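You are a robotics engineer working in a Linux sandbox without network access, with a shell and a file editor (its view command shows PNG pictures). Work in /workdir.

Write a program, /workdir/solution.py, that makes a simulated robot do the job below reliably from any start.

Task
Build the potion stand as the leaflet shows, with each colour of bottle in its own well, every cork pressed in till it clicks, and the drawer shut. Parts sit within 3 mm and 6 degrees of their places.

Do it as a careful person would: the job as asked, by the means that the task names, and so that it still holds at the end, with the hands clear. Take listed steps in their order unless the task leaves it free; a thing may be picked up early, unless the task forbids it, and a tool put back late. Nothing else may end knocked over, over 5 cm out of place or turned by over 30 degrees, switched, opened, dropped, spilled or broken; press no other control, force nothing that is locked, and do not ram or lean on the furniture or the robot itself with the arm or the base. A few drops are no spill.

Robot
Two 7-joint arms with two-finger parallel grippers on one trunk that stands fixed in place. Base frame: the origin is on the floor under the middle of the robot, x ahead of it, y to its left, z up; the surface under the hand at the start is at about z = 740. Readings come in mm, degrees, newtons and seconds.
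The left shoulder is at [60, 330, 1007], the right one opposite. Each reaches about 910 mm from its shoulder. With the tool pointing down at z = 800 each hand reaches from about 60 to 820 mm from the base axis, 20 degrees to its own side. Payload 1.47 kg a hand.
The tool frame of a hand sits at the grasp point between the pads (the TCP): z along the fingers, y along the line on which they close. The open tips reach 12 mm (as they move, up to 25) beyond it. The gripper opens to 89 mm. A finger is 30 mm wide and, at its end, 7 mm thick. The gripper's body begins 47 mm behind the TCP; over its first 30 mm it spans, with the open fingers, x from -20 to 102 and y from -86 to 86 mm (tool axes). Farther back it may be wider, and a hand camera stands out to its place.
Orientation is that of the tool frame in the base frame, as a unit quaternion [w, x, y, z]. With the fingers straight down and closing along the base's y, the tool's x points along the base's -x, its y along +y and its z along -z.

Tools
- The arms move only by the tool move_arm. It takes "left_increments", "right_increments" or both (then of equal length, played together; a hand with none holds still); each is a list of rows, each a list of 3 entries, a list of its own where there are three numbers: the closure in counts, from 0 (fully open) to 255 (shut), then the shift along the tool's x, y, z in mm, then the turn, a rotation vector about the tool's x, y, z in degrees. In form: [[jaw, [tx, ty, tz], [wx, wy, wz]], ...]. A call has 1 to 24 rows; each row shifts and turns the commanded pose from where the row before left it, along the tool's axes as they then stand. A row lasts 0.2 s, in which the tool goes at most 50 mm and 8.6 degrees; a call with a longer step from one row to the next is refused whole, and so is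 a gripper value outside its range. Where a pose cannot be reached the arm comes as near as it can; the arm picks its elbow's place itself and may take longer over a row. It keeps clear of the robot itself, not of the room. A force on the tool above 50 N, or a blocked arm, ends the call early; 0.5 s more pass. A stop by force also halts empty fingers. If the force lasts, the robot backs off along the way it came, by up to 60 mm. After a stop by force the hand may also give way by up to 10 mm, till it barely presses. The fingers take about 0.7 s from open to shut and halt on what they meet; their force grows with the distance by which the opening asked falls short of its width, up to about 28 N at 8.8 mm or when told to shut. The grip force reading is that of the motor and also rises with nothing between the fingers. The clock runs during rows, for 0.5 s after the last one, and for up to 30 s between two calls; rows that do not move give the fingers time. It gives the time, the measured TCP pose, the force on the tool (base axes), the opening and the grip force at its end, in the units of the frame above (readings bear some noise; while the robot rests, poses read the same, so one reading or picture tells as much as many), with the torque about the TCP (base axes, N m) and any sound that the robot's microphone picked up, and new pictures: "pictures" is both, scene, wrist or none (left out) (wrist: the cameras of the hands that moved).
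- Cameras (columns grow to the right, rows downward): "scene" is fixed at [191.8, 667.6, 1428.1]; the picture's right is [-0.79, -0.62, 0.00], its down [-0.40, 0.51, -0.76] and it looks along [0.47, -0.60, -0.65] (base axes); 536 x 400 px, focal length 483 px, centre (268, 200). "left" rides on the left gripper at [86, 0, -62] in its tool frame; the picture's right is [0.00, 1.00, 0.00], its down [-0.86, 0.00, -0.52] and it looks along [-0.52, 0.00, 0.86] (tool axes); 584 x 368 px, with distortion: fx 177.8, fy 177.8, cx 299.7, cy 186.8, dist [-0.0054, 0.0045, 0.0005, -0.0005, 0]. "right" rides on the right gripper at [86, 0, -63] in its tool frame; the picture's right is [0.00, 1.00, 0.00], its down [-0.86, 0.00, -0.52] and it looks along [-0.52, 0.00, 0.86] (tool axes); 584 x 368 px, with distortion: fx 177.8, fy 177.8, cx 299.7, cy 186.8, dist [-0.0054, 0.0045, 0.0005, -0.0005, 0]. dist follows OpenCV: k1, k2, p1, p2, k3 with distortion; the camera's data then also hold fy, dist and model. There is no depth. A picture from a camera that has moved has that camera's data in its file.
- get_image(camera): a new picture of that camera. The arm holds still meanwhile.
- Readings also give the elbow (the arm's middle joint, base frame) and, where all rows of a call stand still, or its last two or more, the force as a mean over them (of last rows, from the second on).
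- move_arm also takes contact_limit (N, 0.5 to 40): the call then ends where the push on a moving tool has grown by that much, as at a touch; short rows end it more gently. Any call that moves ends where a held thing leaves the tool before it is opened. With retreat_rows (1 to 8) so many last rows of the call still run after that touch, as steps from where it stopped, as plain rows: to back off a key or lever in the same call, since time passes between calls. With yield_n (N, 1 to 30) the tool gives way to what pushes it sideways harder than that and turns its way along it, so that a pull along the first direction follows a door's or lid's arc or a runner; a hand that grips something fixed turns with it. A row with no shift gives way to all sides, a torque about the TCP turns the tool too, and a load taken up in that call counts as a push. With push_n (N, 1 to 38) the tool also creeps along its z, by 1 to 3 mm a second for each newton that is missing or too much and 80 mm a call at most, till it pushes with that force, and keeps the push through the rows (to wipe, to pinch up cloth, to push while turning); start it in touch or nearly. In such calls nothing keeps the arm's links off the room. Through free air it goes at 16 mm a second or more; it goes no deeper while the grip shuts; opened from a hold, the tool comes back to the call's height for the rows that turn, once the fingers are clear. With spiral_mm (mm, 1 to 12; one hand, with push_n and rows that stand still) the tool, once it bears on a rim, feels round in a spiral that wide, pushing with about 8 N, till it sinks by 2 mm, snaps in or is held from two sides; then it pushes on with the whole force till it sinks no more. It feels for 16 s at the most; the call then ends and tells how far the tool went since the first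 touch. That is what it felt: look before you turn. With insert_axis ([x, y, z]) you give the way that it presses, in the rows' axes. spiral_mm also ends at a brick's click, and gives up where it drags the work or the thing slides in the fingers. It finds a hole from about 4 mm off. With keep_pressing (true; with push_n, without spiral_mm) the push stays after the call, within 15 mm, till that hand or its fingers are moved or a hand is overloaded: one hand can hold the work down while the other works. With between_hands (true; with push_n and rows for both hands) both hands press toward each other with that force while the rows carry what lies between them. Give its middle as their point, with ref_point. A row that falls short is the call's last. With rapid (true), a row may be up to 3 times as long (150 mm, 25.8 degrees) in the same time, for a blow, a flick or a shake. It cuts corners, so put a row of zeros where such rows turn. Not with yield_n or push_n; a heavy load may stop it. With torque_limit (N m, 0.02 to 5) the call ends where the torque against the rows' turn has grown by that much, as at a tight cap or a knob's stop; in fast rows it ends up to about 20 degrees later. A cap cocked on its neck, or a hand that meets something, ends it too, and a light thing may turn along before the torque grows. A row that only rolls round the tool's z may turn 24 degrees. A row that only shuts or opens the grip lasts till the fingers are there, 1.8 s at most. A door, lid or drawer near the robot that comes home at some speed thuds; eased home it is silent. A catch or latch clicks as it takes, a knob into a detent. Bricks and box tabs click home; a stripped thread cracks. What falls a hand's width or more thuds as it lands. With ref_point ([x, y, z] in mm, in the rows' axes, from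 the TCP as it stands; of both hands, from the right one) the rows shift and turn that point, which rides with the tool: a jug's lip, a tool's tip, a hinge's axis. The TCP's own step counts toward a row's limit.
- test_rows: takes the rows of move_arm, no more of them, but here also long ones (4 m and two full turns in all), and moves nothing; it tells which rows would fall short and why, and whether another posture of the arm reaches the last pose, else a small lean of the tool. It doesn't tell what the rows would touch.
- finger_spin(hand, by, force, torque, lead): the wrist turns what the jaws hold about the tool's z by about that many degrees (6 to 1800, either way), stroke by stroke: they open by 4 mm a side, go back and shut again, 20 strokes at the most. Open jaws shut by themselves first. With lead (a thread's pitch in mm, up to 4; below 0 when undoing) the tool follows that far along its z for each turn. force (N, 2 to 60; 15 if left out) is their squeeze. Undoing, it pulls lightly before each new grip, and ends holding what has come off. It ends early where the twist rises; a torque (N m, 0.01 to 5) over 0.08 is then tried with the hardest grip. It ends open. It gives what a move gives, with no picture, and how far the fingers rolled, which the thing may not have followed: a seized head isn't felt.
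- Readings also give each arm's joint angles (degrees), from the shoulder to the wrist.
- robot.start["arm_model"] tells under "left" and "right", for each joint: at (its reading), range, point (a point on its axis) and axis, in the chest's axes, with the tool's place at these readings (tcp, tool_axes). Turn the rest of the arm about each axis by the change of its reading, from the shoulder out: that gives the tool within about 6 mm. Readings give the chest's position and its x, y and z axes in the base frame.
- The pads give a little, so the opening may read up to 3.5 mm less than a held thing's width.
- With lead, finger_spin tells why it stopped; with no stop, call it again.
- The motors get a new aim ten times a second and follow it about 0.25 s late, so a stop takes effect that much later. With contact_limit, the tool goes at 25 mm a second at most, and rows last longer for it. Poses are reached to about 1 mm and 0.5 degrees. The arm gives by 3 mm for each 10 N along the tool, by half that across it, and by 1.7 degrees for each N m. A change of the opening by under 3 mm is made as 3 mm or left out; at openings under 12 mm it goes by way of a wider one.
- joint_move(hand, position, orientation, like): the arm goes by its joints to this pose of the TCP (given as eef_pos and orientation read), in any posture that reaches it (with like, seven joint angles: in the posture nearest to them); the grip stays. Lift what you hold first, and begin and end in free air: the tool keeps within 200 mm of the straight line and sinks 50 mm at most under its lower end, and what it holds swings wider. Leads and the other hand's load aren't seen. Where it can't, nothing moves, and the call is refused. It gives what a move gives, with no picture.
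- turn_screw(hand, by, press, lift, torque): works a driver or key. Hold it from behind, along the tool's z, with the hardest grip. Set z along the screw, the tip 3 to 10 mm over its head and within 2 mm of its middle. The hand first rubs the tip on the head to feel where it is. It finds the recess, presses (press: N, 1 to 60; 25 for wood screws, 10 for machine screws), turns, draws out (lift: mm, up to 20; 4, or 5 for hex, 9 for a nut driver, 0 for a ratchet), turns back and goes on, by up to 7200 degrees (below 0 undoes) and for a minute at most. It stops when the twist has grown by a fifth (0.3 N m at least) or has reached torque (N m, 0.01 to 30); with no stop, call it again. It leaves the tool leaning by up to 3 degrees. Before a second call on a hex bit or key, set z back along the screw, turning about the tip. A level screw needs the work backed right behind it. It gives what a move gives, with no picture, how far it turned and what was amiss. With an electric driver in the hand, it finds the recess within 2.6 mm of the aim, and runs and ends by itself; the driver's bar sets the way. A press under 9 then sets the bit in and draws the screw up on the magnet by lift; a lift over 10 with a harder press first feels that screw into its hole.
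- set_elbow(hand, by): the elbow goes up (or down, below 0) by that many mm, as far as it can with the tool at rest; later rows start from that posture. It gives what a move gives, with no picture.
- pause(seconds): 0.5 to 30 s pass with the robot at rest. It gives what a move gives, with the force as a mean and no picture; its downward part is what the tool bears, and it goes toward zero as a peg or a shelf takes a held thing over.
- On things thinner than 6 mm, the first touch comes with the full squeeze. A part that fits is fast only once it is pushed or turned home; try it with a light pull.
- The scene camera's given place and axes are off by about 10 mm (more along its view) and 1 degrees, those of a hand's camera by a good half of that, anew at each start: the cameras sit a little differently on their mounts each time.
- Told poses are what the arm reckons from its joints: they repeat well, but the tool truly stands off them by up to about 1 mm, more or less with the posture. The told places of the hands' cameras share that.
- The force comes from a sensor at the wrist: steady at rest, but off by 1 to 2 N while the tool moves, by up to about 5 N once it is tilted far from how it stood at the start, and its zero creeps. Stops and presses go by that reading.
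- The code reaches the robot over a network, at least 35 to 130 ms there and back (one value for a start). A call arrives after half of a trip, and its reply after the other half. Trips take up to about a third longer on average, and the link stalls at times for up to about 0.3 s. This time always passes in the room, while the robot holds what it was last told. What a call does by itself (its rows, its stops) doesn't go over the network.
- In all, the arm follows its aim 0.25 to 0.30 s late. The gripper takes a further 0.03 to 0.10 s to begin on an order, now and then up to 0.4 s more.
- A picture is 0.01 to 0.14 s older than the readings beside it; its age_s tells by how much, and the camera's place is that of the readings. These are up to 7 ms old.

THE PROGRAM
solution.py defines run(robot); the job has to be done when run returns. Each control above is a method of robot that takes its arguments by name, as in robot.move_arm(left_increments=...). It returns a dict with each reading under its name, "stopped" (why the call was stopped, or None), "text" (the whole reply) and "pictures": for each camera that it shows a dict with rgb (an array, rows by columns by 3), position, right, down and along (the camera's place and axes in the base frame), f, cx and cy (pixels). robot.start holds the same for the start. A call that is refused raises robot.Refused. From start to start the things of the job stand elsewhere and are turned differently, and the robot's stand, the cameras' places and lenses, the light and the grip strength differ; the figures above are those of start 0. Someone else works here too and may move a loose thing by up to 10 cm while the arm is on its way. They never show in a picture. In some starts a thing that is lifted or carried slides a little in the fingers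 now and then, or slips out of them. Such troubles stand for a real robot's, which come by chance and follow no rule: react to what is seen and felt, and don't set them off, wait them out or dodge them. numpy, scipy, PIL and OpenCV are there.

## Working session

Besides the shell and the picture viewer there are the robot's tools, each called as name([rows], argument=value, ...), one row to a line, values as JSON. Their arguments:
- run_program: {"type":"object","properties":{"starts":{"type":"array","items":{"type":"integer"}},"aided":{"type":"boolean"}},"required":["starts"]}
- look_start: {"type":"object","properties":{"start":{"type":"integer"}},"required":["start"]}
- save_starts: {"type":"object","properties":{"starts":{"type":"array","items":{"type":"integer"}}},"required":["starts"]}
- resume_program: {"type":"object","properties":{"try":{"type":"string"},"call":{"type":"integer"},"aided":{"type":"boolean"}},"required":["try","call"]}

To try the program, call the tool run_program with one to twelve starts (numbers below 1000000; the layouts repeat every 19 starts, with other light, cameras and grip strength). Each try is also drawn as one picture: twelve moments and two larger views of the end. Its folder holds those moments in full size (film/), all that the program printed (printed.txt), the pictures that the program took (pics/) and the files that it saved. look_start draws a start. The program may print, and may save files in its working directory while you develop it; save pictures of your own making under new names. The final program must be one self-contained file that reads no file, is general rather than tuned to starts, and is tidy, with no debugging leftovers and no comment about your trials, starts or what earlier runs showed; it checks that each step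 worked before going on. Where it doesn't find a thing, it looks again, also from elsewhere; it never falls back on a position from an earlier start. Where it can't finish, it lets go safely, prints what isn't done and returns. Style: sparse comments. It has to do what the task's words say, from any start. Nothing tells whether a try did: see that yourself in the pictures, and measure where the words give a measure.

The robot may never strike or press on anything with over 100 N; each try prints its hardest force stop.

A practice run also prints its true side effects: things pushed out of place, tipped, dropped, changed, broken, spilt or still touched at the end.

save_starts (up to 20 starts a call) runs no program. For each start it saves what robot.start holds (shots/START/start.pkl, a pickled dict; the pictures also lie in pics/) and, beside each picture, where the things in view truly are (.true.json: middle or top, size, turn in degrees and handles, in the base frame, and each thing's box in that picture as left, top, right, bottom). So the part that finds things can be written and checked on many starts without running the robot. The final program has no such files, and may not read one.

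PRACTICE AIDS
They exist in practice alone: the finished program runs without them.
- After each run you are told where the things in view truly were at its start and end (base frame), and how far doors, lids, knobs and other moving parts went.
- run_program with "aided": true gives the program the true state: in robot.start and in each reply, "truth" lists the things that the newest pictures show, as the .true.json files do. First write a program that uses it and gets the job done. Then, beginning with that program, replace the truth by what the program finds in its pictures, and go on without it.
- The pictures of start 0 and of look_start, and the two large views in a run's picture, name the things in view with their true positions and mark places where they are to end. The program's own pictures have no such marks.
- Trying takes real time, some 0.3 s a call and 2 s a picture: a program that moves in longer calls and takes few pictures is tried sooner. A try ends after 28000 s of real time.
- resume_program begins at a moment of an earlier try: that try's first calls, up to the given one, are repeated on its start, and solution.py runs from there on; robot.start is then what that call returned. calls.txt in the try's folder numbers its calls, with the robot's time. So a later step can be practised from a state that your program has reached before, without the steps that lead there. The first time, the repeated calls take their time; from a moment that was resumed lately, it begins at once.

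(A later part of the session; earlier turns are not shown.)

```bash
cd /workdir && cat src/30_view.py src/40_kit.py
```

```text
# ---------------------------------------------------------------- pictures

class Unknown:
    """A small rigid motion to be estimated, with the spread expected of it."""

    def __init__(self, spread):
        self.x, self.spread = np.zeros(6), np.array(spread, float)


class Lens:
    """A camera at a place: what it would show, without a picture."""

    def __init__(self, picture, told, mount, blockers, wobble=(0.6, 0.12)):
        self.told, self.mount, self.blockers = told, mount, blockers
        self.wobble = Unknown(np.repeat(wobble, 3))
        self.focal = np.array([picture["f"], picture.get("fy", picture["f"])])
        self.centre = np.array([picture["cx"], picture["cy"]])
        self.dist = np.array(picture.get("dist", np.zeros(5)), float)
        self.size = np.array(picture["rgb"].shape[1::-1])

    @property
    def pose(self):
        return self.told @ twist(self.mount.x) @ twist(self.wobble.x)

    def pixels(self, C):
        """Pixels of points given in the camera's frame."""
        z = np.maximum(C[..., 2], 1.0)
        x, y = np.clip(C[..., 0] / z, -2.5, 2.5), np.clip(C[..., 1] / z, -2.5, 2.5)
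        k1, k2, p1, p2, k3 = self.dist
        r = x * x + y * y
        g = 1 + r * (k1 + r * (k2 + r * k3))
        bent = [x * g + 2 * p1 * x * y + p2 * (r + 2 * x * x), y * g + p1 * (r + 2 * y * y) + 2 * p2 * x * y]
        return np.stack(bent, -1) * self.focal + self.centre

    def project(self, P):
        return self.pixels(carry(inv(self.pose), P))

    def rays(self, uv):
        """Rays of unit depth through pixels, in the base frame."""
        K = np.array([[self.focal[0], 0, self.centre[0]], [0, self.focal[1], self.centre[1]], [0, 0, 1]])
        xy = cv2.undistortPoints(np.float64(uv).reshape(-1, 1, 2), K, self.dist)[:, 0]
        return np.c_[xy, np.ones(len(xy))] @ self.pose[:3, :3].T

    def shows(self, P, boxes=joined(), border=3):
        T = self.pose
        C = carry(inv(T), P)
        uv = self.pixels(C)
        ok = (C[:, 2] > 20) & (uv > border).all(1) & (uv < self.size - 1 - border).all(1)
        ok[ok] = first_hit(T[:3, 3], P[ok] - T[:3, 3], joined(self.blockers, boxes)) > 1
        return ok

    def outline(self, shape, T, others=joined(), most=None):
        """The edges of a shape that this view shows: points, pixels, normals, brighter side, lengths.

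        A normal is one pixel long, or 0.6 mm where that is more: the shapes are no truer than that."""
        eye = self.pose[:3, 3]
        sight = unit(carry(inv(T), eye) - shape.samples[:, 0])
        first, second = np.einsum("nki,ni->kn", shape.samples[:, 2:], sight) > 0
        pick = np.nonzero((first ^ second) | (first & (shape.styles[:, 0] == 0)))[0]
        if most and len(pick) > most:
            pick = pick[np.linspace(0, len(pick) - 1, most).astype(int)]
        boxes = joined(placed(grown(shape.boxes, -0.5), T), others)
        pick = pick[self.shows(carry(T, shape.samples[pick, 0]), boxes)]
        P, step, n1, n2 = (shape.samples[pick] @ T[:3, :3].T).transpose(1, 0, 2)
        P = P + T[:3, 3]
        across = unit(np.cross(step, P - eye))
        uv, along, aside = self.project(np.array([P, P + step * 0.1, P + across * 0.1]))
        along = (along - uv) * 10
        normal = unit(along[:, ::-1] * (1, -1))
        scale = 10 * ((aside - uv) * normal).sum(1, keepdims=True)
        across, normal = across * np.sign(scale), normal * np.clip(0.6 * np.abs(scale), 1, 4)
        brighter = np.where((first ^ second)[pick], -shape.styles[pick, 1] * np.sign((across * (n1 + n2)).sum(1)),
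                            shape.styles[pick, 2] * np.sign((across * (n1 - n2)).sum(1)))
        return P, uv, normal, brighter, np.minimum(np.linalg.norm(along, axis=1) / 3, 1)


def camera_pose(picture):
    axes = np.array([picture[k] for k in ("right", "down", "along")]).T
    return frame(picture["position"], Rotation.from_matrix(axes).as_matrix())


class View(Lens):
    def __init__(self, picture, mount, blockers, wobble=(0.6, 0.12)):
        super().__init__(picture, camera_pose(picture), mount, blockers, wobble)
        rgb = np.float32(picture["rgb"])
        self.image = cv2.GaussianBlur(rgb, (0, 0), 0.6)
        grain = np.median(np.abs(self.image - cv2.GaussianBlur(rgb, (0, 0), 1.5)))
        self.faint = 1.0 + 2.5 * grain

    def edges(self, uv, normal, brighter, reach):
        """Offsets along the normals to the nearest clear edges, and their strengths from 0 to 1."""
        s = np.arange(-np.ceil(reach) - 1, np.ceil(reach) + 1.1, 0.5)
        line = uv[:, None] + normal[:, None] * s[:, None]
        along = (normal[:, ::-1] * (1, -1))[:, None]
        profile = sum(cv2.remap(self.image, np.float32(line + k * along), None, cv2.INTER_CUBIC,
                                borderMode=cv2.BORDER_REPLICATE) for k in (-0.8, 0, 0.8)) / 3
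        slope = profile[:, 2:] - profile[:, :-2]
        g = np.linalg.norm(slope, axis=2) * (slope.sum(2) * brighter[:, None] >= 0)
        left, middle, right, s = g[:, :-2], g[:, 1:-1], g[:, 2:], s[2:-2]
        peak = (middle >= left) & (middle > right)
        merit = peak * np.sqrt(np.maximum(middle - self.faint, 0)) * np.exp(-(s / reach) ** 2)
        best = np.arange(len(uv)), merit.argmax(1)
        a, b, c = left[best], middle[best], right[best]
        offset = s[best[1]] + np.clip(0.25 * (a - c) / np.minimum(a - 2 * b + c, -1e-6), -0.3, 0.3)
        return offset, (merit[best] > 0) * np.clip((b / self.faint - 1) / 2, 0, 1)

    @cached_property
    def nearness(self):
        """For eight directions, how near each pixel is to an edge of that direction."""
        image = cv2.GaussianBlur(self.image, (0, 0), 0.6)
        gx, gy = (cv2.Sobel(image, cv2.CV_32F, *d, scale=1 / 8) for d in ((1, 0), (0, 1)))
        xx, yy, xy = (gx * gx).sum(2), (gy * gy).sum(2), (gx * gy).sum(2)
        g, angle = np.sqrt(np.hypot(xx - yy, 2 * xy)), np.arctan2(2 * xy, xx - yy) / 2
        v, u = np.float32(np.indices(g.shape))
        ridge = np.all([g >= cv2.remap(g, u + k * np.cos(angle), v + k * np.sin(angle), cv2.INTER_LINEAR)
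                        for k in (-1, 1)], 0)
        g = ridge * np.maximum(g - 0.7 * self.faint, 0)
        g = g / (g + 0.5 * self.faint + 0.02 * image.mean(2))
        maps = np.float32([g * np.clip((np.abs(np.cos(angle - a)) - 0.85) / 0.11, 0, 1)
                           for a in np.arange(8) * np.pi / 8])
        for k in range(4):
            kernel = cv2.getStructuringElement(cv2.MORPH_RECT if k % 2 else cv2.MORPH_CROSS, (3, 3))
            maps = np.maximum(maps, [cv2.dilate(m, kernel) * (4 - k) / (5 - k) for m in maps])
        return np.float16(cv2.GaussianBlur(np.vstack(maps - 0.4 * maps.mean(0)), (0, 0), 0.6)).reshape(maps.shape)

    def match(self, P, normal, weight):
        """Edge scores of many placings P[k] of the same outline."""
        u, v = np.clip(np.rint(self.project(P)), 0, self.size - 1).astype(int).transpose(2, 0, 1)
        direction = np.rint(np.arctan2(normal[:, 1], normal[:, 0]) * 8 / np.pi).astype(int) % 8
        return self.nearness[direction, v, u] @ weight


# ---------------------------------------------------------------- fitting shapes to pictures

class Fit(Unknown):
    """A shape near a pose; spread holds in the anchor's frame. Only the listed views count, if any."""

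    def __init__(self, shape, pose, spread, anchor=None, views=None):
        super().__init__(spread)
        self.shape, self.guess, self.views = shape, pose, views
        self.anchor = frame(pose[:3, 3]) if anchor is None else anchor
        self.support = self.seen = 0.0

    @property
    def pose(self):
        return self.anchor @ twist(self.x) @ inv(self.anchor) @ self.guess

    def boxes(self):
        return placed(grown(self.shape.boxes, 0.6), self.pose)

    def scatter(self, views, others=joined(), rounds=5, count=300):
        """Random search for the start of the fit."""
        rng = np.random.default_rng(0)
        width = self.spread.copy()
        for _ in range(rounds):
            X = self.x + rng.normal(size=(count, 6)) * width * (np.arange(count) > 0)[:, None]
            R = self.anchor[:3, :3] @ Rotation.from_rotvec(np.radians(X[:, 3:])).as_matrix()
            score, total = -0.004 * ((X / self.spread) ** 2).sum(1), 1e-9
            matches = np.zeros(count)
            for view in self.views or views:
                P, _, normal, _, weight = view.outline(self.shape, self.pose, others, 250)
                P = carry(inv(self.anchor @ twist(self.x)), P)
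                matches += view.match(P @ R.transpose(0, 2, 1) + carry(self.anchor, X[:, None, :3]), normal, weight)
                total += weight.sum()
            elite = X[np.argsort(-score - matches / total)[:count // 15]]
            self.x, width = elite[0], 0.75 * elite.std(0) + 0.2 * width


class Problem:
    """Fits seen in views. Unknown are the fits, the wobble of views that aren't steady and, if asked, the mounts."""

    def __init__(self, views, fits, others=joined(), mounts=False, steady=False):
        self.views, self.fits, self.others = views, fits, others
        cameras = [v.wobble for v in views if not steady] + [v.mount for v in views if mounts]
        self.unknowns = list(dict.fromkeys(fits + cameras))
        self.columns = {u: slice(6 * i, 6 * i + 6) for i, u in enumerate(self.unknowns)}
        self.prior = np.concatenate([u.spread for u in self.unknowns]) ** -2.0

    def equations(self):
        for view, (i, fit) in product(self.views, enumerate(self.fits)):
            if fit.views and view not in fit.views:
                continue
            around = joined(self.others, *[f.boxes() for f in self.fits if f is not fit])
            P, uv, normal, brighter, length = view.outline(fit.shape, fit.pose, around)
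            if not len(P):
                continue
            pull = (((view.project(P + 0.1 * np.eye(3)[:, None]) - uv) * normal).sum(2) / (normal ** 2).sum(1)).T * 10
            J = np.zeros((len(P), len(self.prior)))
            for unknown, T, sign in ((fit, fit.anchor @ twist(fit.x), 1), (view.wobble, view.pose, -1),
                                     (view.mount, view.pose, -1)):
                if unknown in self.columns:
                    lever = np.radians(np.cross(P - T[:3, 3], pull))
                    J[:, self.columns[unknown]] = sign * np.c_[pull @ T[:3, :3], lever @ T[:3, :3]]
            yield view, (uv, normal, brighter), J, length, np.full(len(P), i)

    def solve(self, reaches=(3, 2, 1.5, 1.2)):
        """Robust least squares on the edges. Each fit learns how much of it was seen, and how well it agrees."""
        for reach in reaches:
            rows = [(*view.edges(*marks, reach), *rest) for view, marks, *rest in self.equations()]
            if not rows:
                return
            offset, strength, J, length, owner = map(np.concatenate, zip(*rows))
            x = np.concatenate([u.x for u in self.unknowns])
            step = np.zeros(len(x))
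            for scale in (1.0, 0.6, 0.4, 0.35):
                weight = 4 * strength * length / (1 + ((offset - J @ step) / (scale * reach)) ** 2) ** 2
                normal = J.T @ (J * weight[:, None]) + np.diag(self.prior)
                step = np.linalg.solve(normal, J.T @ (weight * offset) - self.prior * x)
            for u in self.unknowns:
                u.x = u.x + step[self.columns[u]]
        agree = np.minimum(2 * strength, 1) * np.exp(-((offset - J @ step) / 0.8) ** 2)
        for i, fit in enumerate(self.fits):
            fit.seen = length[owner == i].sum()
            fit.support = (agree * length)[owner == i].sum() / (fit.seen + 2)

    def doubt(self, joints, weights):
        """How uncertain the views leave the first fit's place, at the worst of these (point, other fit) pairs."""
        normal = np.diag(self.prior) + sum(J.T @ (J * length[:, None]) for _, _, J, length, _ in self.equations())
        covariance, worst = np.linalg.inv(normal), 0.0
        for p, other in joints:
            A = np.zeros((3, len(normal)))
            for fit, sign in (self.fits[0], 1), (other, -1):
                R, lever = fit.anchor[:3, :3], p - fit.anchor[:3, 3]
                A[:, self.columns[fit]] = sign * np.c_[R, np.radians(np.cross(R.T, lever)).T]
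            worst = max(worst, np.diag(A @ covariance @ A.T) @ weights)
        return np.sqrt(worst)


# ---------------------------------------------------------------- the kit and the gripper, in mm
# Each part's frame is upright as in the finished stand: x to the back, y to the left.

XZ = frame(R=[[1, 0, 0], [0, 0, -1], [0, 1, 0]])
YZ = frame(R=[[0, 0, 1], [1, 0, 0], [0, 1, 0]])
HOLE = (0, 1, 1)
TABLE_HEIGHT = 740.0
MAT_THICKNESS = 6.0
MAT_SPAN = (-200, 320), (-360, 360)
BASE_THICKNESS = 13.6


def span(middle, half):
    return middle - half, middle + half


def make_board():
    """The mat with the leaflet and the holders; the origin is on the mat, under the base's place."""
    leaflet = shift(122.2, 0, 5.3) @ spin("y", 30)
    s = Shape(box((0, 4), span(0, 210), (-3, 296), leaflet), box((122, 300), span(0, 210), (0, 4)))
    s.rim(rectangle((-198.6, 318.5), span(0, 358.7)), 0)
    s.rim(rectangle(span(0, 210), (0, 294))[::-1], 0, -1, T=leaflet @ YZ)
    for y in (-135, 135):
        s.prism(rectangle(span(30, 56.2), span(y, 9.2)), (0, 19.5))
        s.boxes = joined(s.boxes, box(span(30, 56.2), span(y, 9.2), (0, 19.5)))
    for x, y in ((-145, 80), (-145, 140), (-152, 245), (-145, 300), (-90, 290)):
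        s.rim(rectangle(span(x, 11), span(y, 11)), 6, 1, HOLE)
        s.rim(rectangle(span(x, 5), span(y, 5))[::-1], 6, 1, HOLE)
        walls = [box((5, 11), span(0, 11), (0, 6), shift(x, y) @ spin("z", a)) for a in range(0, 360, 90)]
        s.boxes = joined(s.boxes, *walls)
    for k in (-1, 1):
        rails = [box(span(x, 25), span(45 * k - 260, 5), (0, 13)) for x in (-145, -70)]
        s.boxes = joined(s.boxes, *rails, box(span(80, 8), span(36 * k - 255, 7), (0, 10)))
    return s


def make_base():
    s = Shape(box(span(0, 60), span(0, 85), (-BASE_THICKNESS, 0)), box((-3.5, 1), span(0, 50), (0, 8)))
    s.prism(rectangle(span(0, 60), span(0, 85)), (-13.3, 0), (0, -1, 0))
    for y, x in product((-62, 62), (span(-30, 7.35), span(32, 13.3))):
        s.rim(rectangle(x, span(y, 3.3))[::-1], 0, 1, HOLE)
    return s


def make_side():
    blocks = [((-50, 50), (0, 34)), ((-37, -23), (-7.5, 5)), ((19, 45), (-7.5, 5)), ((-35, -21), (0, 46)),
              ((-6, 50), (0, 74)), ((7, 21), (0, 86)), ((35, 50), (0, 148)), ((35, 41), (0, 160)),
              ((44, 50), (0, 160))]
    s = Shape(*[box(x, (-3, 3), z) for x, z in blocks])
    s.prism([(-49.8, 0), (-36.9, 0), (-36.9, -7.5), (-23.1, -7.5), (-23.1, 0), (19, 0), (19, -7.5), (45, -7.5),
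             (45, 0), (49.8, 0), (49.8, 159.9), (44.4, 159.9), (44.4, 147.8), (40.6, 147.8), (40.6, 159.9),
             (35.2, 159.9), (35.2, 73.8), (20.8, 73.8), (20.8, 85.8), (7.2, 85.8), (7.2, 73.8), (-5.7, 73.8),
             (-5.7, 33.7), (-21.2, 33.7), (-21.2, 45.8), (-34.8, 45.8), (-34.8, 33.7), (-49.8, 33.7)],
            (-2.85, 2.85), T=XZ)
    return s


def make_shelf(wells):
    s = Shape(box(span(0, 19), span(0, 75), (0, 10)))
    s.prism(rectangle(span(0, 19.1), span(0, 75)), (0.6, 10), (0, 0, 1))
    for y in (-62, 62):
        s.rim(rectangle(span(0, 7.2), span(y, 3.15))[::-1], 10, 1, HOLE)
    for y in wells:
        s.rim(circle(0, y, 12.42)[::-1], 10, 1, HOLE)
    return s


def make_sign():
    blocks = [((-75, 75), (10, 26)), ((-58, 58), (0, 26)), ((-75, -66), (0, 26)), ((66, 75), (0, 26)),
              ((-34, 34), (0, 34.5)), ((-14, 14), (0, 39.5))]
    s = Shape(*[box((-1.5, 1.5), y, z) for y, z in blocks])
    notches = [p for y in (-62, 62) for p in ((y - 3.4, 0), (y - 3.4, 9.9), (y + 3.4, 9.9), (y + 3.4, 0))]
    arch = [(y, np.sqrt(108 ** 2 - y * y) - 67.8) for y in np.linspace(53.6, -53.6, 13)]
    s.prism([(-74.9, 0), *notches, (74.9, 0), (74.9, 26), *arch, (-74.9, 26)], (-1.5, 1.5), T=YZ)
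    return s


def make_drawer():
    x, y, z, knob = span(0, 23), span(0, 58.3), (0, 32), shift(-23, 0, 16.2) @ spin("y", -90)
    walls = [b for k in (-1, 1) for b in (box(span(21 * k, 2), y, z), box(x, span(56.3 * k, 2), z))]
    s = Shape(box(x, y, (0, 3)), *walls, drum(5.7, (5.6, 13.7), knob))
    s.prism(rectangle(span(0, 22.9), span(0, 58.15)), (0, 31.7))
    s.rim(rectangle(span(0, 22.9), span(0, 58.15)), 4.2, 0)
    s.rim(rectangle(span(0, 19.05), span(0, 54.3))[::-1], 31.7, 1, (0, 0, 1))
    s.lathe([(0, 5.6), (6.15, 5.6), (6.15, 13.7), (0, 13.7)], T=knob, n=16)
    return s


def make_bottle():
    s = Shape(drum(11.2, (0, 28)), drum(9.3, (0, 32)), drum(7.1, (0, 45.5)))
    s.lathe([(0, 0.6), (11.6, 0.6), (11.6, 26.9), (10.85, 30.1), (7.6, 34.7), (7.6, 45.5), (4.75, 45.5),
             (4.75, 45.4)], [(11.6, 16.2), (11.6, 21.7)])
    return s


def make_cork():
    s = Shape(drum(7.0, (0, 12.6)), drum(4.4, (-8.2, 1)))
    s.lathe([(0, -8.2), (3.5, -8.2), (4.6, -6.7), (4.6, 0), (7.3, 0), (7.3, 12.5), (0, 12.5)])
    return s


BOARD, BASE, SIDE, SIGN = make_board(), make_base(), make_side(), make_sign()
DRAWER, BOTTLE, CORK = make_drawer(), make_bottle(), make_cork()
LOWER_SHELF, UPPER_SHELF = make_shelf((-36, 0, 36)), make_shelf((-20, 20))
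ROUND, SHELVES = (BOTTLE, CORK), (LOWER_SHELF, UPPER_SHELF)


def tip_reach(opening):
    return np.sqrt(55 ** 2 - (opening / 2 - 9) ** 2) - 30.04


def finger_edges(opening):
    s = Shape()
    for k in (-1, 1):
        T = shift(0, k * opening / 2, tip_reach(opening)) @ np.diag([1.0, k, 1, 1])
        dark = (1, -1, 0)
        s.edge((15.15, 2.5, -2.03), (15.15, 5, -2.03), (1, 0, 0), (0, 0, 1), dark, T, 0.6)
        if opening > 30:
            s.edge((-15.3, 0.23, -38), (-15.3, 0.23, -5), (0, -1, 0), (-1, 0, 0), dark, T)
            s.edge((-10, 0.18, -1.07), (10, 0.18, -1.07), (0, -1, 0), (0, 0, 1), dark, T)
        else:
            s.edge((7.94, 9, -11.9), (7.94, 11.5, -11.9), (1, 0, 0), (0, 0, 1), dark, T, 0.6)
        if opening < 60:
            s.edge((17.75, 6.02, -12), (17.75, 6.02, -4), (1, 0, 0), (0, 1, 0), dark, T, 2)
            s.edge((10.66, 12.5, -36), (10.66, 12.5, -18), (1, 0, 0), (0, 1, 0), dark, T, 2)
    return s


@cache
def finger_boxes(opening, narrowest=None):
    """The fingers and their links, swept from one opening to a narrower one."""
    narrowest = opening if narrowest is None else narrowest
    a, b = narrowest / 2, opening / 2
    near, far = sorted((tip_reach(opening), tip_reach(narrowest)))
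    return joined(*[box(span(0, x), (k * inner, k * outer), (near - back, far - front)) for k in (-1, 1)
                    for x, inner, outer, back, front in ((15.3, a, b + 7, 45, 0), (11, a, b + 13, 45, 12),
                                                         (19, a, b + 27, 65, 38), (19, a, min(b + 52, 86), 100, 56))])


PALM = joined(box(span(0, 29), span(0, 52), (-95, -42)), box(span(0, 38), span(0, 46), (-185, -95)))
WRIST = joined(PALM, box(span(0, 40), span(0, 40), (-290, -185)), box((-58, -30), span(0, 16), (-117, -78)),
               box((70, 111), span(0, 17), (-97, -55)), box((35, 85), span(0, 12), (-122, -85)))
```

```bash
cd /workdir && cat src/70_find.py src/72_hunt.py; cat t105.py d.py off2.py
```

```text
# ---------------------------------------------------------------- finding things

FIXED = [1e-3] * 6
BRASS = (0.25, -1.0)
ON_END, OVER, FLAT = spin("y", 90), spin("x", 180), spin("x", 90)
RESTS = {BOTTLE: [np.eye(4), ON_END], CORK: [ON_END, OVER, np.eye(4)], DRAWER: [np.eye(4), OVER, ON_END],
         SIDE: [FLAT, inv(FLAT)], SIGN: [ON_END, inv(ON_END)],
         LOWER_SHELF: [np.eye(4), OVER, ON_END, inv(ON_END)], UPPER_SHELF: [np.eye(4), OVER, ON_END, inv(ON_END)]}


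def sweep(views, shape, seeds, half, step, others=joined(), most=200):
    """Slides each seed pose over a level grid; the best pose of each with its score, best first."""
    line = np.arange(-half, half + 0.1, step)
    grid = np.array([(x, y, 0) for x in line for y in line])
    found = []
    for seed in seeds:
        score, total = 0.0, 4.0
        for view in views:
            P, _, normal, _, weight = view.outline(shape, seed, others, most)
            if len(P):
                score, total = score + view.match(P + grid[:, None], normal, weight), total + weight.sum()
        if total > 4:
            found.append((np.max(score) / total, moved(seed, grid[np.argmax(score)])))
    return sorted(found, key=lambda f: -f[0])


def finger_fit(hand, picture):
    view = View(picture, hand.mount, joined(), (0.05, 0.03))
    return Fit(finger_edges(hand.opening), hand.pose, FIXED, views=[view])


def align_camera(hand, fingers):
    """Finds where the camera really sits from the outlines of its own fingers; says how well these agree."""
    views, grid = [f.views[0] for f in fingers], np.array(list(product(np.arange(-21, 22, 3.0), repeat=3)))
    hand.mount.x, score, tries = np.zeros(6), 0.0, []
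    for f, view in zip(fingers, views):
        P, _, normal, _, weight = view.outline(f.shape, f.pose)
        score = score + view.match(P - (grid @ view.told[:3, :3].T)[:, None], normal, weight)
    for start in grid[np.argsort(-score)[:6]]:
        hand.mount.x = np.r_[start, 0, 0, 0]
        Problem(views, fingers, mounts=True).solve((4, 3, 2, 1.5))
        tries.append((np.mean([f.support for f in fingers]), hand.mount.x))
    support, hand.mount.x = max(tries, key=lambda t: t[0])
    return support


def find_board(views):
    seeds = [shift(x, y, TABLE_HEIGHT + MAT_THICKNESS) @ spin("z", a)
             for x, y, a in product(range(330, 800, 80), range(-240, 250, 80), range(-12, 13, 3))]
    fits = []
    for _, seed in sweep(views, BOARD, seeds, 40, 8, most=300)[:6]:
        fit = Fit(BOARD, seed, [8, 8, 4, 0.2, 0.2, 2])
        fit.scatter(views)
        for view in views:
            view.wobble = Unknown([1, 1, 1, 0.6, 0.6, 0.6])
        Problem(views, [fit]).solve((5, 4, 3, 2, 1.5))
        fits.append(fit)
    return max(fits, key=lambda f: f.support, default=None)


def likeness(rgb, white, tint):
    """From 0 to 1, how well colours agree with a tint: (red, blue) against green, as logarithms over the mat's."""
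    light = np.log((np.maximum(rgb, 0) + 6) / (white + 6))
    chroma, size = light[..., ::2] - light[..., 1:2], np.linalg.norm(tint)
    along = chroma @ unit(tint)
    aside = chroma @ (unit(tint)[::-1] * (1, -1))
    return np.clip(2.5 * along / size - 0.75, 0, 1) * np.exp(-(aside / (0.06 + 0.15 * np.abs(along))) ** 2)


def resting(thing):
    """The ways in which a thing can lie on a level top: frames with their origin under its middle."""
    poses = []
    for R in RESTS[thing.shape]:
        P = corners(placed(thing.shape.boxes, R))
        middle = (P.min(0) + P.max(0)) / 2
        poses.append(shift(-middle[0], -middle[1], -P[:, 2].min()) @ R)
    return poses


class Hues:
    """The hues that some views show where a shape rests, apart from those of known things."""

    DISC = np.array([c for c in product(np.linspace(-1, 1, 35), repeat=2) if np.hypot(*c) <= 1])

    def __init__(self, views, shape, p, others):
        self.shape, self.samples, size = shape, [], np.ptp(corners(shape.boxes), axis=0).max()
        for view in views:
            eye = view.pose[:3, 3]
            P = p + 0.3 * size * UP + (6 + size) * self.DISC @ np.linalg.svd([p - eye])[2][1:]
            P = P[view.shows(P) & (first_hit(eye, P - eye, others) > 2)]
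            if len(P) > 60:
                rgb = cv2.remap(view.image, np.float32([view.project(P)]), None, cv2.INTER_LINEAR)[0]
                hue = np.log((rgb[:, ::2] + 6) / (rgb[:, 1:2] + 6))
                self.samples.append((eye, P - eye, (hue - hue.mean(0)) / np.sqrt(hue.var(0).sum() + 1e-5)))

    def contrast(self, pose):
        """From 0 to 1, how much of their spread the shape's outline explains in this pose."""
        total = 0.0
        for eye, rays, hue in self.samples:
            inside = first_hit(eye, rays, placed(self.shape.boxes, pose)) < 2
            total += ((inside @ hue / len(hue)) ** 2).sum() / (inside.var() + 1e-3)
        return total / max(len(self.samples), 1)


class Search:
    """Finds loose things in a set of views: first by colour, seen from above, then by their edges."""

    STEP = 2.5

    def __init__(self, world, views, centre, half):
        self.world, self.views, self.fits = world, views, {}
        n = int(half / self.STEP)
        self.grid = patch(span(centre[0], n * self.STEP), span(centre[1], n * self.STEP), self.STEP - 1e-6)
        self.grid = self.grid.reshape(2 * n + 1, -1, 3)

    @cached_property
    def maps(self):
        """Each view laid onto a plane just over the mat, with the weight that its cells have."""
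        P = self.grid.reshape(-1, 3) + (self.world.board.pose[2, 3] + 4.5) * UP
        out = []
        for view in self.views:
            weight = np.clip((460 - np.linalg.norm(P - view.pose[:3, 3], axis=1)) / 250, 0, 1) ** 2
            near = np.nonzero(weight)[0]
            weight[near] *= view.shows(P[near], grown(self.world.solids(), 1.5))
            uv = np.float32(view.project(P)).reshape(*self.grid.shape[:2], 2)
            top = cv2.remap(view.image, uv, None, cv2.INTER_LINEAR, borderMode=cv2.BORDER_REPLICATE)
            out.append((top, np.float32(weight).reshape(top.shape[:2]), view.white))
        return out

    def spots(self, thing):
        """The likeliest places of a thing on the bench, by its colour."""
        size = np.sort(np.ptp(corners(thing.shape.boxes), axis=0))[1] / self.STEP
        heat = total = 0.0
        for top, weight, white in self.maps:
            like = likeness(top, white, thing.tint)
            if thing.shape is CORK:
                plain = cv2.medianBlur(np.uint8(np.clip(top, 0, 255)), 15)
                odd = np.linalg.norm(np.log((top + 6) / (plain + 6.0)), axis=2)
                like = like * np.clip(odd / 0.4 - 0.15, 0, 1)
            heat = heat + np.sqrt(cv2.GaussianBlur(np.float32(like * (weight > 0)), (0, 0), size / 3)) * weight
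            total = total + weight
        heat = np.float32(heat / (total + 0.1))
        if thing.shape is CORK:
            heat -= 0.7 * np.maximum(*[cv2.morphologyEx(heat, cv2.MORPH_OPEN, np.ones(k)) for k in ((1, 19), (19, 1))])
        peaks = np.argwhere((heat == cv2.dilate(heat, np.ones((int(size) | 1,) * 2))) & (heat > 0.2))
        spots = [(heat[i, j], self.grid[i, j] + self.world.height(self.grid[i, j]) * UP) for i, j in peaks]
        others = self.world.solids([thing, *self.world.nudgeable(thing)])
        free = [s for s in spots if point_gaps(s[1][None] + 4.5 * UP, others).min() > 1]
        return sorted(free, key=lambda s: -s[0])[:12]

    def nearest(self, p, others):
        views = [v for v in self.views if v.shows(p[None] + 10 * UP, others, 8)[0]]
        return sorted(views, key=lambda v: np.linalg.norm(v.pose[:3, 3] - p))

    def fit(self, thing, p):
        """The best fit, by edges and by hue, of a bottle or cork that rests near a point."""
        others = grown(self.world.solids([thing]), 1)
        views, size = self.nearest(p, others)[:4], np.ptp(corners(thing.shape.boxes), axis=0).max()
        levels = {self.world.height(p + turn("z", a) @ (10, 0, 0)) for a in range(0, 360, 90)}
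        seeds = [shift(*p[:2], z) @ spin("z", a) @ rest for z, rest in product(levels, resting(thing))
                 for a in range(0, 360, 360 if abs(rest[2, 2]) > 0.9 else 20)]
        hues = Hues(views, thing.shape, p, others)

        def merit(edges, pose):
            P = corners(placed(thing.shape.boxes, pose))
            return edges + hues.contrast(pose) - 0.004 * (P[:, 2].min() - self.world.height(P.mean(0))) ** 2

        seeds = sweep(views, thing.shape, seeds, 11 + size / 7, 1.5 + size / 80, others)
        fits = [Fit(thing.shape, seed, [3, 3, 0.5 * len(views), 4, 4, 10], views=views)
                for _, seed in sorted(seeds, key=lambda s: -merit(3 * s[0], s[1]))[:6]]
        for fit in fits:
            Problem(views, [fit], others, steady=True).solve()
        return max(fits, key=lambda f: merit(f.support, f.pose), default=None)

    def rival(self, thing, fit):
        """A fit of a bottle or cork on the bench that is turned otherwise than this one and clearly better; or None."""
        P, others = corners(fit.boxes()), grown(self.world.solids([thing]), 1)
        p = np.r_[P.mean(0)[:2], self.world.height(P.mean(0))]
        new = self.fit(thing, p) if P[:, 2].min() < p[2] + 3 else None
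        if new and new.pose[:3, 2] @ fit.pose[:3, 2] < 0.9 and box_gap(new.boxes(), others) > -4:
            hues = Hues(self.views, thing.shape, p, others)
            if new.support + hues.contrast(new.pose) > fit.support + hues.contrast(fit.pose) + 0.1:
                return new
        return None

    def on_bench(self, thing, least=0.48):
        """The best fit of a bottle or cork that rests on the bench; places that have misled before count for less."""
        best, most, others = None, 0.1, self.world.solids([thing, *self.world.nudgeable(thing)])
        for heat, p in self.spots(thing):
            if heat > most:
                key = thing.shape, *p
                if key not in self.fits:
                    self.fits[key] = self.fit(thing, p)
                fit = self.fits[key]
                if fit and fit.support > least and fit.seen > 30 and box_gap(fit.boxes(), others) > -3.1:
                    merit = heat * fit.support * 0.75 ** self.world.doubts(fit.pose)
                    if merit > most:
                        best, most = fit, merit
        return best

    def faintly(self, thing):
        """Like on_bench, for a poor picture or little contrast; a close view has the last word."""
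        return self.on_bench(thing, 0.36) if thing.shape in ROUND else None

    def anywhere(self, thing):
        places = [] if thing.pose is None else [thing.pose[:3, 3] * (1, 1, 0) + self.world.board.pose[2, 3] * UP]
        for _, p in self.spots(thing):
            if len(places) < 4 and all(np.linalg.norm(p - other) > 90 for other in places):
                places.append(p)
        for p in places:
            views = self.nearest(p, joined())[:5]
            fit = Hunt(self.world, views, thing).run(p, 120) if len(views) > 1 else None
            if fit:
                return fit
        return None

    def find(self, thing, way=None):
        """Gives a thing its pose if it is there; says whether it was."""
        fit = (way or (Search.on_bench if thing.shape in ROUND else Search.anywhere))(self, thing)
        if fit:
            twins = [fit.pose, fit.pose @ spin("z", 180)][:1 + (thing.shape in (*SHELVES, SIGN))]
            thing.pose, thing.lost = min(twins, key=lambda T: thing.pose is None or gap(T, thing.pose)[1]), False
            for cork in self.world.nudgeable(thing):
                cork.lost = box_gap(cork.boxes(), thing.boxes()) < -2.5
            log("found", thing.name, fit.pose[:3, 3], fit.pose[:3, 2], fit.support)
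        return fit is not None


class Hunt:
    """Finds a thing that may lie anyhow, or on other things: random poses climb on its colour and its edges."""

    def __init__(self, world, views, thing):
        self.world, self.views, self.thing, self.rng = world, views, thing, np.random.default_rng(len(views))
        self.others = world.solids([thing])
        boxes = thing.shape.boxes
        inside = boxes[self.rng.choice(len(boxes), 400, p=boxes[:, 4].prod(1) / boxes[:, 4].prod(1).sum())]
        inside = inside[:, 3] + np.einsum("ni,nij->nj", self.rng.uniform(-1, 1, (400, 3)) * inside[:, 4], inside[:, :3])
        self.middle = inside.mean(0)
        self.body, self.hull = inside[:24] - self.middle, corners(boxes) - self.middle
        pick = self.rng.permutation(len(thing.shape.samples))[:400 if thing.shape in ROUND else 130]
        self.samples = thing.shape.samples[pick] - np.outer((1, 0, 0, 0), self.middle)
        self.creases = thing.shape.styles[pick, 0] == 0
        self.clues = [self.clue(view) for view in views]

    def clue(self, view):
        """In cells of 4 pixels: how deep the view goes, and how much more like the thing it is than expected."""
        v, u = np.mgrid[1.5:view.size[1]:4, 1.5:view.size[0]:4]
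        eye, rays = view.pose[:3, 3], view.rays(np.c_[u.ravel(), v.ravel()])
        depth, mat = (first_hit(eye, rays, boxes).reshape(u.shape) for boxes in
                      (joined(view.blockers, self.others), box(*MAT_SPAN, (-1, 0), self.world.board.pose)))
        like = cv2.resize(np.float32(likeness(view.image, view.white, self.thing.tint)), u.shape[::-1],
                          interpolation=cv2.INTER_AREA)
        return view, depth, like - (mat >= depth) * np.quantile(like[mat >= depth], 0.7)

    def tinted(self, P):
        total = 0.0
        for view, depth, like in self.clues:
            C = carry(inv(view.pose), P)
            cell, shown = self.cells(view, view.pixels(C), C, depth)
            total = total + np.where(shown, like[cell[0] // 4, cell[1] // 4], 0.15)
        return total / len(self.clues)

    @staticmethod
    def cells(view, uv, C, depth):
        u, v = np.moveaxis(np.clip(uv + 0.5, 0, view.size - 1).astype(int), -1, 0)
        inside = (u > 0) & (v > 0) & (u < view.size[0] - 1) & (v < view.size[1] - 1)
        return (v, u), inside & (C[..., 2] > 20) & (C[..., 2] < depth[v // 4, u // 4] + 3)

    def score(self, R, p, count):
        """For the middle at p; count is how many edge samples are used."""
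        if len(p) > 1500:
            return np.concatenate([self.score(R[i:i + 1500], p[i:i + 1500], count) for i in range(0, len(p), 1500)])
        S, match, seen = self.samples[:count], 0.0, 0.15 * count * len(self.views)
        for view, depth, _ in self.clues if count else ():
            T = inv(view.pose)
            axes, origin = (T[:3, :3] @ R).transpose(0, 2, 1), carry(T, p)[:, None]
            C = S[:, 0] @ axes + origin
            uv = view.pixels(C)
            along = view.pixels(C + S[:, 1] @ axes) - uv
            eye = -(axes * origin).sum(2)
            first, second = (eye @ S[:, k].T > (S[:, k] * S[:, 0]).sum(1) for k in (2, 3))
            cell, shown = self.cells(view, uv, C, depth)
            shown &= (first ^ second) | (first & self.creases[:count])
            direction = (np.rint(np.arctan2(along[..., 1], along[..., 0]) * 8 / np.pi).astype(int) + 4) % 8
            match = match + (view.nearness[direction, cell[0], cell[1]] * shown).sum(1, dtype=float)
            seen = seen + shown.sum(1)
        low = (R[:, 2] @ self.hull.T).min(1) + p[:, 2] - self.world.board.pose[2, 3]
        colour = self.tinted(self.body @ R.transpose(0, 2, 1) + p[:, None]).mean(1)
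        return match / (seen + 1e-9) + 0.4 * colour + np.minimum(low + 8, 0) / 50 - np.maximum(low - 20, 0) / 800

    def guesses(self, centre, half, n):
        """Turned as it was last or as it can rest, give or take a tilt, or anyhow; placed where its colour shows."""
        rng, ground = self.rng, self.world.board.pose[2, 3]
        P = np.vstack([patch(span(centre[0], half), span(centre[1], half), 5, ground + z) for z in range(0, 110, 6)])
        weight = np.maximum(self.tinted(P), 0.05) ** 4 * np.exp((ground - P[:, 2]) / 40)
        p = P[rng.choice(len(P), n, p=weight / weight.sum())] + rng.normal(size=(n, 3)) * 4
        rests = rng.choice(RESTS[self.thing.shape] + [np.eye(4)], n)[:, :3, :3]
        R = Rotation.from_rotvec(rng.uniform(0, 2 * np.pi, (n, 1)) * UP).as_matrix() @ rests
        if self.thing.pose is not None:
            R[::5] = self.thing.pose[:3, :3]
        return Rotation.from_rotvec(rng.normal(size=(n, 3)) * rng.choice((0.08, 0.2, 0.7), (n, 1))).as_matrix() @ R, p

    def climb(self, R, p, reach, count):
        """Each pose takes the best of some random steps, turning about some point of the thing."""
        k, size = 24, np.linalg.norm(self.hull, axis=1).max()
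        steps = self.rng.normal(size=(len(p), k, 2, 3)) * reach * (self.rng.random((len(p), k, 2, 3)) < 0.5)
        steps[:, 0] = 0
        turns = Rotation.from_rotvec(steps[:, :, 0].reshape(-1, 3) * 1.5 / size).as_matrix()
        S = R[:, None] @ turns.reshape(-1, k, 3, 3)
        pivots = self.samples[self.rng.integers(0, len(self.samples), (len(p), k)), 0, :, None]
        q = p[:, None] + ((R[:, None] - S) @ pivots + R[:, None] @ steps[:, :, 1, :, None])[..., 0]
        score = self.score(S.reshape(-1, 3, 3), q.reshape(-1, 3), count).reshape(-1, k)
        best = np.arange(len(p)), score.argmax(1)
        return S[best], q[best], score[best]

    def merit(self, fit):
        """How much speaks for a fit; only the colour of the drawer's knob tells its front from its back."""
        boxes, evidence = placed(fit.shape.boxes, fit.pose), (fit.support - 0.45) * fit.seen
        if fit.shape is DRAWER:
            knob = boxes[-1:, 3]
            for view in self.views:
                if view.shows(knob, joined(self.others, boxes[:-4]))[0]:
                    u, v = np.rint(view.project(knob[0])).astype(int)
                    evidence += 60 * (likeness(view.image[v - 1:v + 2, u - 1:u + 2], view.white, BRASS).mean() - 0.25)
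        firm = self.world.obstacles([self.thing, self.world.board, *self.world.nudgeable(self.thing)])
        return evidence if box_gap(boxes, firm) > -3.5 else -np.inf

    def fitted(self, pose):
        fit = Fit(self.thing.shape, pose, [3, 3, 3, 4, 4, 4], frame(carry(pose, self.middle)))
        Problem(self.views, [fit], grown(self.others, 1), steady=True).solve()
        return fit

    def run(self, centre, half):
        R, p = self.guesses(centre, half, 60000)
        for count, keep, crowd in (0, 20000, 1000), (len(self.samples) // 3, 600, 25):
            order = np.argsort(-self.score(R, p, count))
            cells = p[order] // 30 @ (1e4, 1e2, 1)
            best = order[np.sort(np.concatenate([np.nonzero(cells == c)[0][:crowd] for c in np.unique(cells)]))[:keep]]
            R, p = R[best], p[best]
        for keep, reach, share in (240, 6, 3), (100, 4.5, 2), (50, 4, 1), (24, 3, 1), (8, 1.5, 1):
            for _ in range(1200 // len(p) + 1 if len(p) > 100 else 8):
                R, p, score = self.climb(R, p, reach, len(self.samples) // share)
            order = np.argsort(-score)
            R, p = R[order], p[order]
            close = (np.linalg.norm(p - p[:, None], axis=2) < 5) & (np.einsum("aij,bij->ab", R, R) > 2.97)
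            best = np.nonzero(~np.tril(close, -1).any(1))[0][:keep]
            R, p = R[best], p[best]
        best = max([self.fitted(frame(b, a) @ frame(-self.middle)) for a, b in zip(R, p)], key=self.merit)
        centre = frame((0, 0, self.middle[2] + (self.hull[:, 2].min() + self.hull[:, 2].max()) / 2))
        flips = [best.pose @ centre @ spin(axis, 180) @ inv(centre) for axis in "xyz"]
        best = max([best, *map(self.fitted, flips + [best.pose])], key=self.merit)
        log("hunt", best.pose[:3, 3], best.pose[:3, 2], best.support, best.seen, self.merit(best))
        return best if best.support > 0.57 and self.merit(best) > 0.4 * np.ptp(self.hull, axis=0).max() else None
exec(open('d.py').read()); exec(open('off2.py').read()); run='047_start119'
b,V=cached(run); ims=[]
c0=min(b.corks,key=lambda c:np.linalg.norm(c.pose[:3,3]-(338,257,753))); T0=c0.pose
b.base.pose=shift(529.6,72,b.base.pose[2,3])@spin('z',-1.2)
for t in b.parts: t.pose,t.placed,t.lost=b.base.pose@t.seat,True,False
c=b.corks[3]; c.placed=False; b.corks[4].placed,b.corks[4].lost=False,True
c.pose=T0; b.confirm(c,pview(b,run,'785',30.6)); H0=b.right.pose
g=[g for g in GRIPS[CORK] if g.cost==2.0]; A=alike(CORK,c.pose)[0]; g=min(g,key=lambda g:gap(A@g.pose,H0)[1])
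b.right.load,b.right.grip,b.right.width=c,inv(g.pose),13.6; G0=inv(g.pose)
for names in ('802','803'),('806','807'),('810','811'),('815','816'):
    vs=pair(b,run,names,(30,13.6)); ok=b.measure(c); nom=b.right.pose@G0
    print(names,ok,'from nominal',(c.pose-nom)[:3,3],untwist(inv(nom)@c.pose)[3:],'to target',(c.pose-b.target(c))[:3,3])
    oth=grown(b.solids([c,b.bottles[3]]),.6)
    ims+=[label(draw(v,[(CORK,T),(BOTTLE,b.bottles[3].pose)],5,pad=8,flip=False,others=oth,gamma=.5),f'{names[0]} {k}') for k,T in (('fit',c.pose),('nominal',nom)) for v in vs]
pack(ims,1300)
"""All dev helpers in one namespace: exec(open('d.py').read())"""
exec(open('/workdir/dev.py').read())
exec(compile(open('/workdir/harness.py').read(),'harness.py','exec'))
import io,contextlib,os
def stock(path,fresh=False):
    path='/workdir/runs/'+path; c=path+'/stock.pkl'; b=Builder(Tape(None,path))
    if fresh or not os.path.exists(c):
        b.calibrate(); V=b.take_stock()
        pickle.dump(([(t.pose,t.lost) for t in b.things],[(h.mount.x,h.white) for h in b.hands]),open(c,'wb'))
    P,H=pickle.load(open(c,'rb'))[-2:]
    for t,p in zip(b.things,P): t.pose,t.lost=p
    for h,p in zip(b.hands,H): h.mount.x,h.white=getattr(p[0],'x',p[0]),p[1]
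    return b
def replay(path,upto=None,quiet=True):
    """Replays a run up to a call; returns the Builder and the views taken."""
    seen=[]; keep=[]
    o1,o2=World.look,Builder.__init__
    def look(s,h): v=o1(s,h); seen.append(v); v.n=s.robot.n; return v
    def init(s,r): keep.append(s); o2(s,r)
    World.look,Builder.__init__=look,init
    try:
        with contextlib.redirect_stdout(io.StringIO() if quiet else sys.stdout): _run(Tape(None,'/workdir/runs/'+path,upto))
    except (EndOfLog,Trouble) as e: print(e)
    World.look,Builder.__init__=o1,o2
    return keep[0],seen
_logs={}
def getlog(path):
    if path not in _logs: _logs[path]=_load('/workdir/runs/'+path)
    return _logs[path]
def states(path):
    out=[]
    with open(f'/workdir/runs/{path}/states.pkl','rb') as f:
        while True:
            try: out.append(pickle.load(f))
            except Exception: return out
def at(path,n,when='post',kind=None):
    """Builder, thing and views at the last measure/look up to call n."""
    S=[s for s in states(path) if s['n']<=n and kind in (None,s['kind'])][-1]; L=getlog(path); n=S['n']
    class R: start=_unpack(L[0]); Refused=_Refused
    b=Builder(R); by={t.name:t for t in b.things}
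    for t,(nm,p,l,pl) in zip(b.things,S[when]): t.pose,t.lost,t.placed,t.done=p,l,pl,pl
    for h,(p,q,o,m,ld,w),wh in zip(b.hands,S['hands'],S['white']):
        h.pose,h.aimed,h.q,h.opening,h.mount.x,h.width,h.white=p,p,q,o,m,w,wh
        if ld: h.load,h.grip=by[ld],inv(p)@by[ld].pose
    V=[]
    for k,w in zip((n-1,n),S['wob']) if S['kind']=='measure' else [(n,np.zeros(6))]:
        h=getattr(b,L[k][1]['camera'])
        v=View(_unpack(L[k][2])['pictures'][h.side],h.mount,joined(h.own_blockers(h.pose),grown(b.other(h).solid(),1))); v.white=h.white
        if when=='post': v.wobble.x=w
        V.append(v)
    return b,by.get(S['thing']),V
"""Rebuilds the stock-taking of a final run from its pictures: exec after d.py."""
def picture(run,nm):
    j=glob.glob(f'/workdir/runs/{run}/pics/{nm}*.json')[0]; c=json.load(open(j)); c['rgb']=cv2.imread(j.replace('.json','.png'))[:,:,::-1].copy()
    return c, j.split('_')[-1][:-5]
def pview(b,run,nm,opening=89):
    c,side=picture(run,nm); h=getattr(b,side); h.pose=camera_pose(c)@inv(h.camera); h.opening=opening
    v=View(c,h.mount,h.own_blockers(h.pose)); v.nm=nm
    if not b.board.lost:
        P=carry(b.board.pose,patch((-190,110),span(0,350),20))
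        u,w=np.rint(v.project(P[v.shows(P+UP,b.solids())])).astype(int).T
        if h.white is None or len(u)>150: h.white=np.median(v.image[w,u] if len(u)>20 else v.image.reshape(-1,3),0)
        v.white=h.white
    return v
def rebuild(run,last):
    s=pickle.load(open('/workdir/shots/0/start.pkl','rb'))
    st=run.split('start')[1]
    if os.path.exists(f'/workdir/shots/{st}/start.pkl'): s=pickle.load(open(f'/workdir/shots/{st}/start.pkl','rb'))
    class R: start=s; Refused=_Refused
    b=Builder(R); names=sorted((os.path.basename(j)[:-5] for j in glob.glob(f'/workdir/runs/{run}/pics/*.json')),key=lambda n:int(n.split('_')[0]))
    names=[n for n in names if not n.startswith('000')]; views=[]
    for h,ns in zip(b.hands,(names[:3],names[3:6])):
        fs=[]
        for n,o in zip(ns,(18,50,88.9)):
            c,_=picture(run,n); h.pose=camera_pose(c)@inv(h.camera); h.opening=o; fs.append(finger_fit(h,c))
        print('align',align_camera(h,fs)); b.fingers+=fs; views.append(b.view(h,c))
    bd=find_board(views); b.board.pose,b.board.lost=bd.pose,False
    keep=[]
    def survey(*a):
        for n in names[6:]:
            if int(n.split('_')[0])>last: break
            keep.append(pview(b,run,n)); yield keep[-1]
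    b.survey=survey; b.take_stock()
    return b,keep
def cached(run):
    st=run.split('start')[1]
    class R: start=pickle.load(open(f'/workdir/shots/{st}/start.pkl','rb')); Refused=_Refused
    b=Builder(R); P,Hs,Vs=pickle.load(open(f'/tmp/ds/{run}.pkl','rb')); V=[]
    for t,p in zip(b.things,P): t.pose,t.lost=p
    for h,p in zip(b.hands,Hs): h.mount.x,h.white=p
    for nm,w,wh in Vs:
        v=pview(b,run,nm); v.wobble.x,v.white=w,wh; V.append(v)
    return b,V
def truths(st):
    out={}
    for f in glob.glob(f'/workdir/shots/{st}/pics/*.true.json'):
        for t in json.load(open(f))['things']: out[(t['name'],*t['centre'])]=t
    return list(out.values())
def pair(b,run,names,openings):
    """Sets both hands as in a pair of pictures and makes b.look return these."""
    P={}
    for nm,o in zip(names,openings):
        c,side=picture(run,nm); h=getattr(b,side); h.pose=h.aimed=camera_pose(c)@inv(h.camera); h.opening=o; P[h]=c
        Q=h.chain.postures(h.pose); h.q=Q[0] if len(Q) else h.q
        if h.load: h.load.pose=h.pose@h.grip
    out=[]
    def look(h):
        v=b.view(h,P[h]); v.white=h.white; out.append(v); return v
    b.look=look
    return out
```

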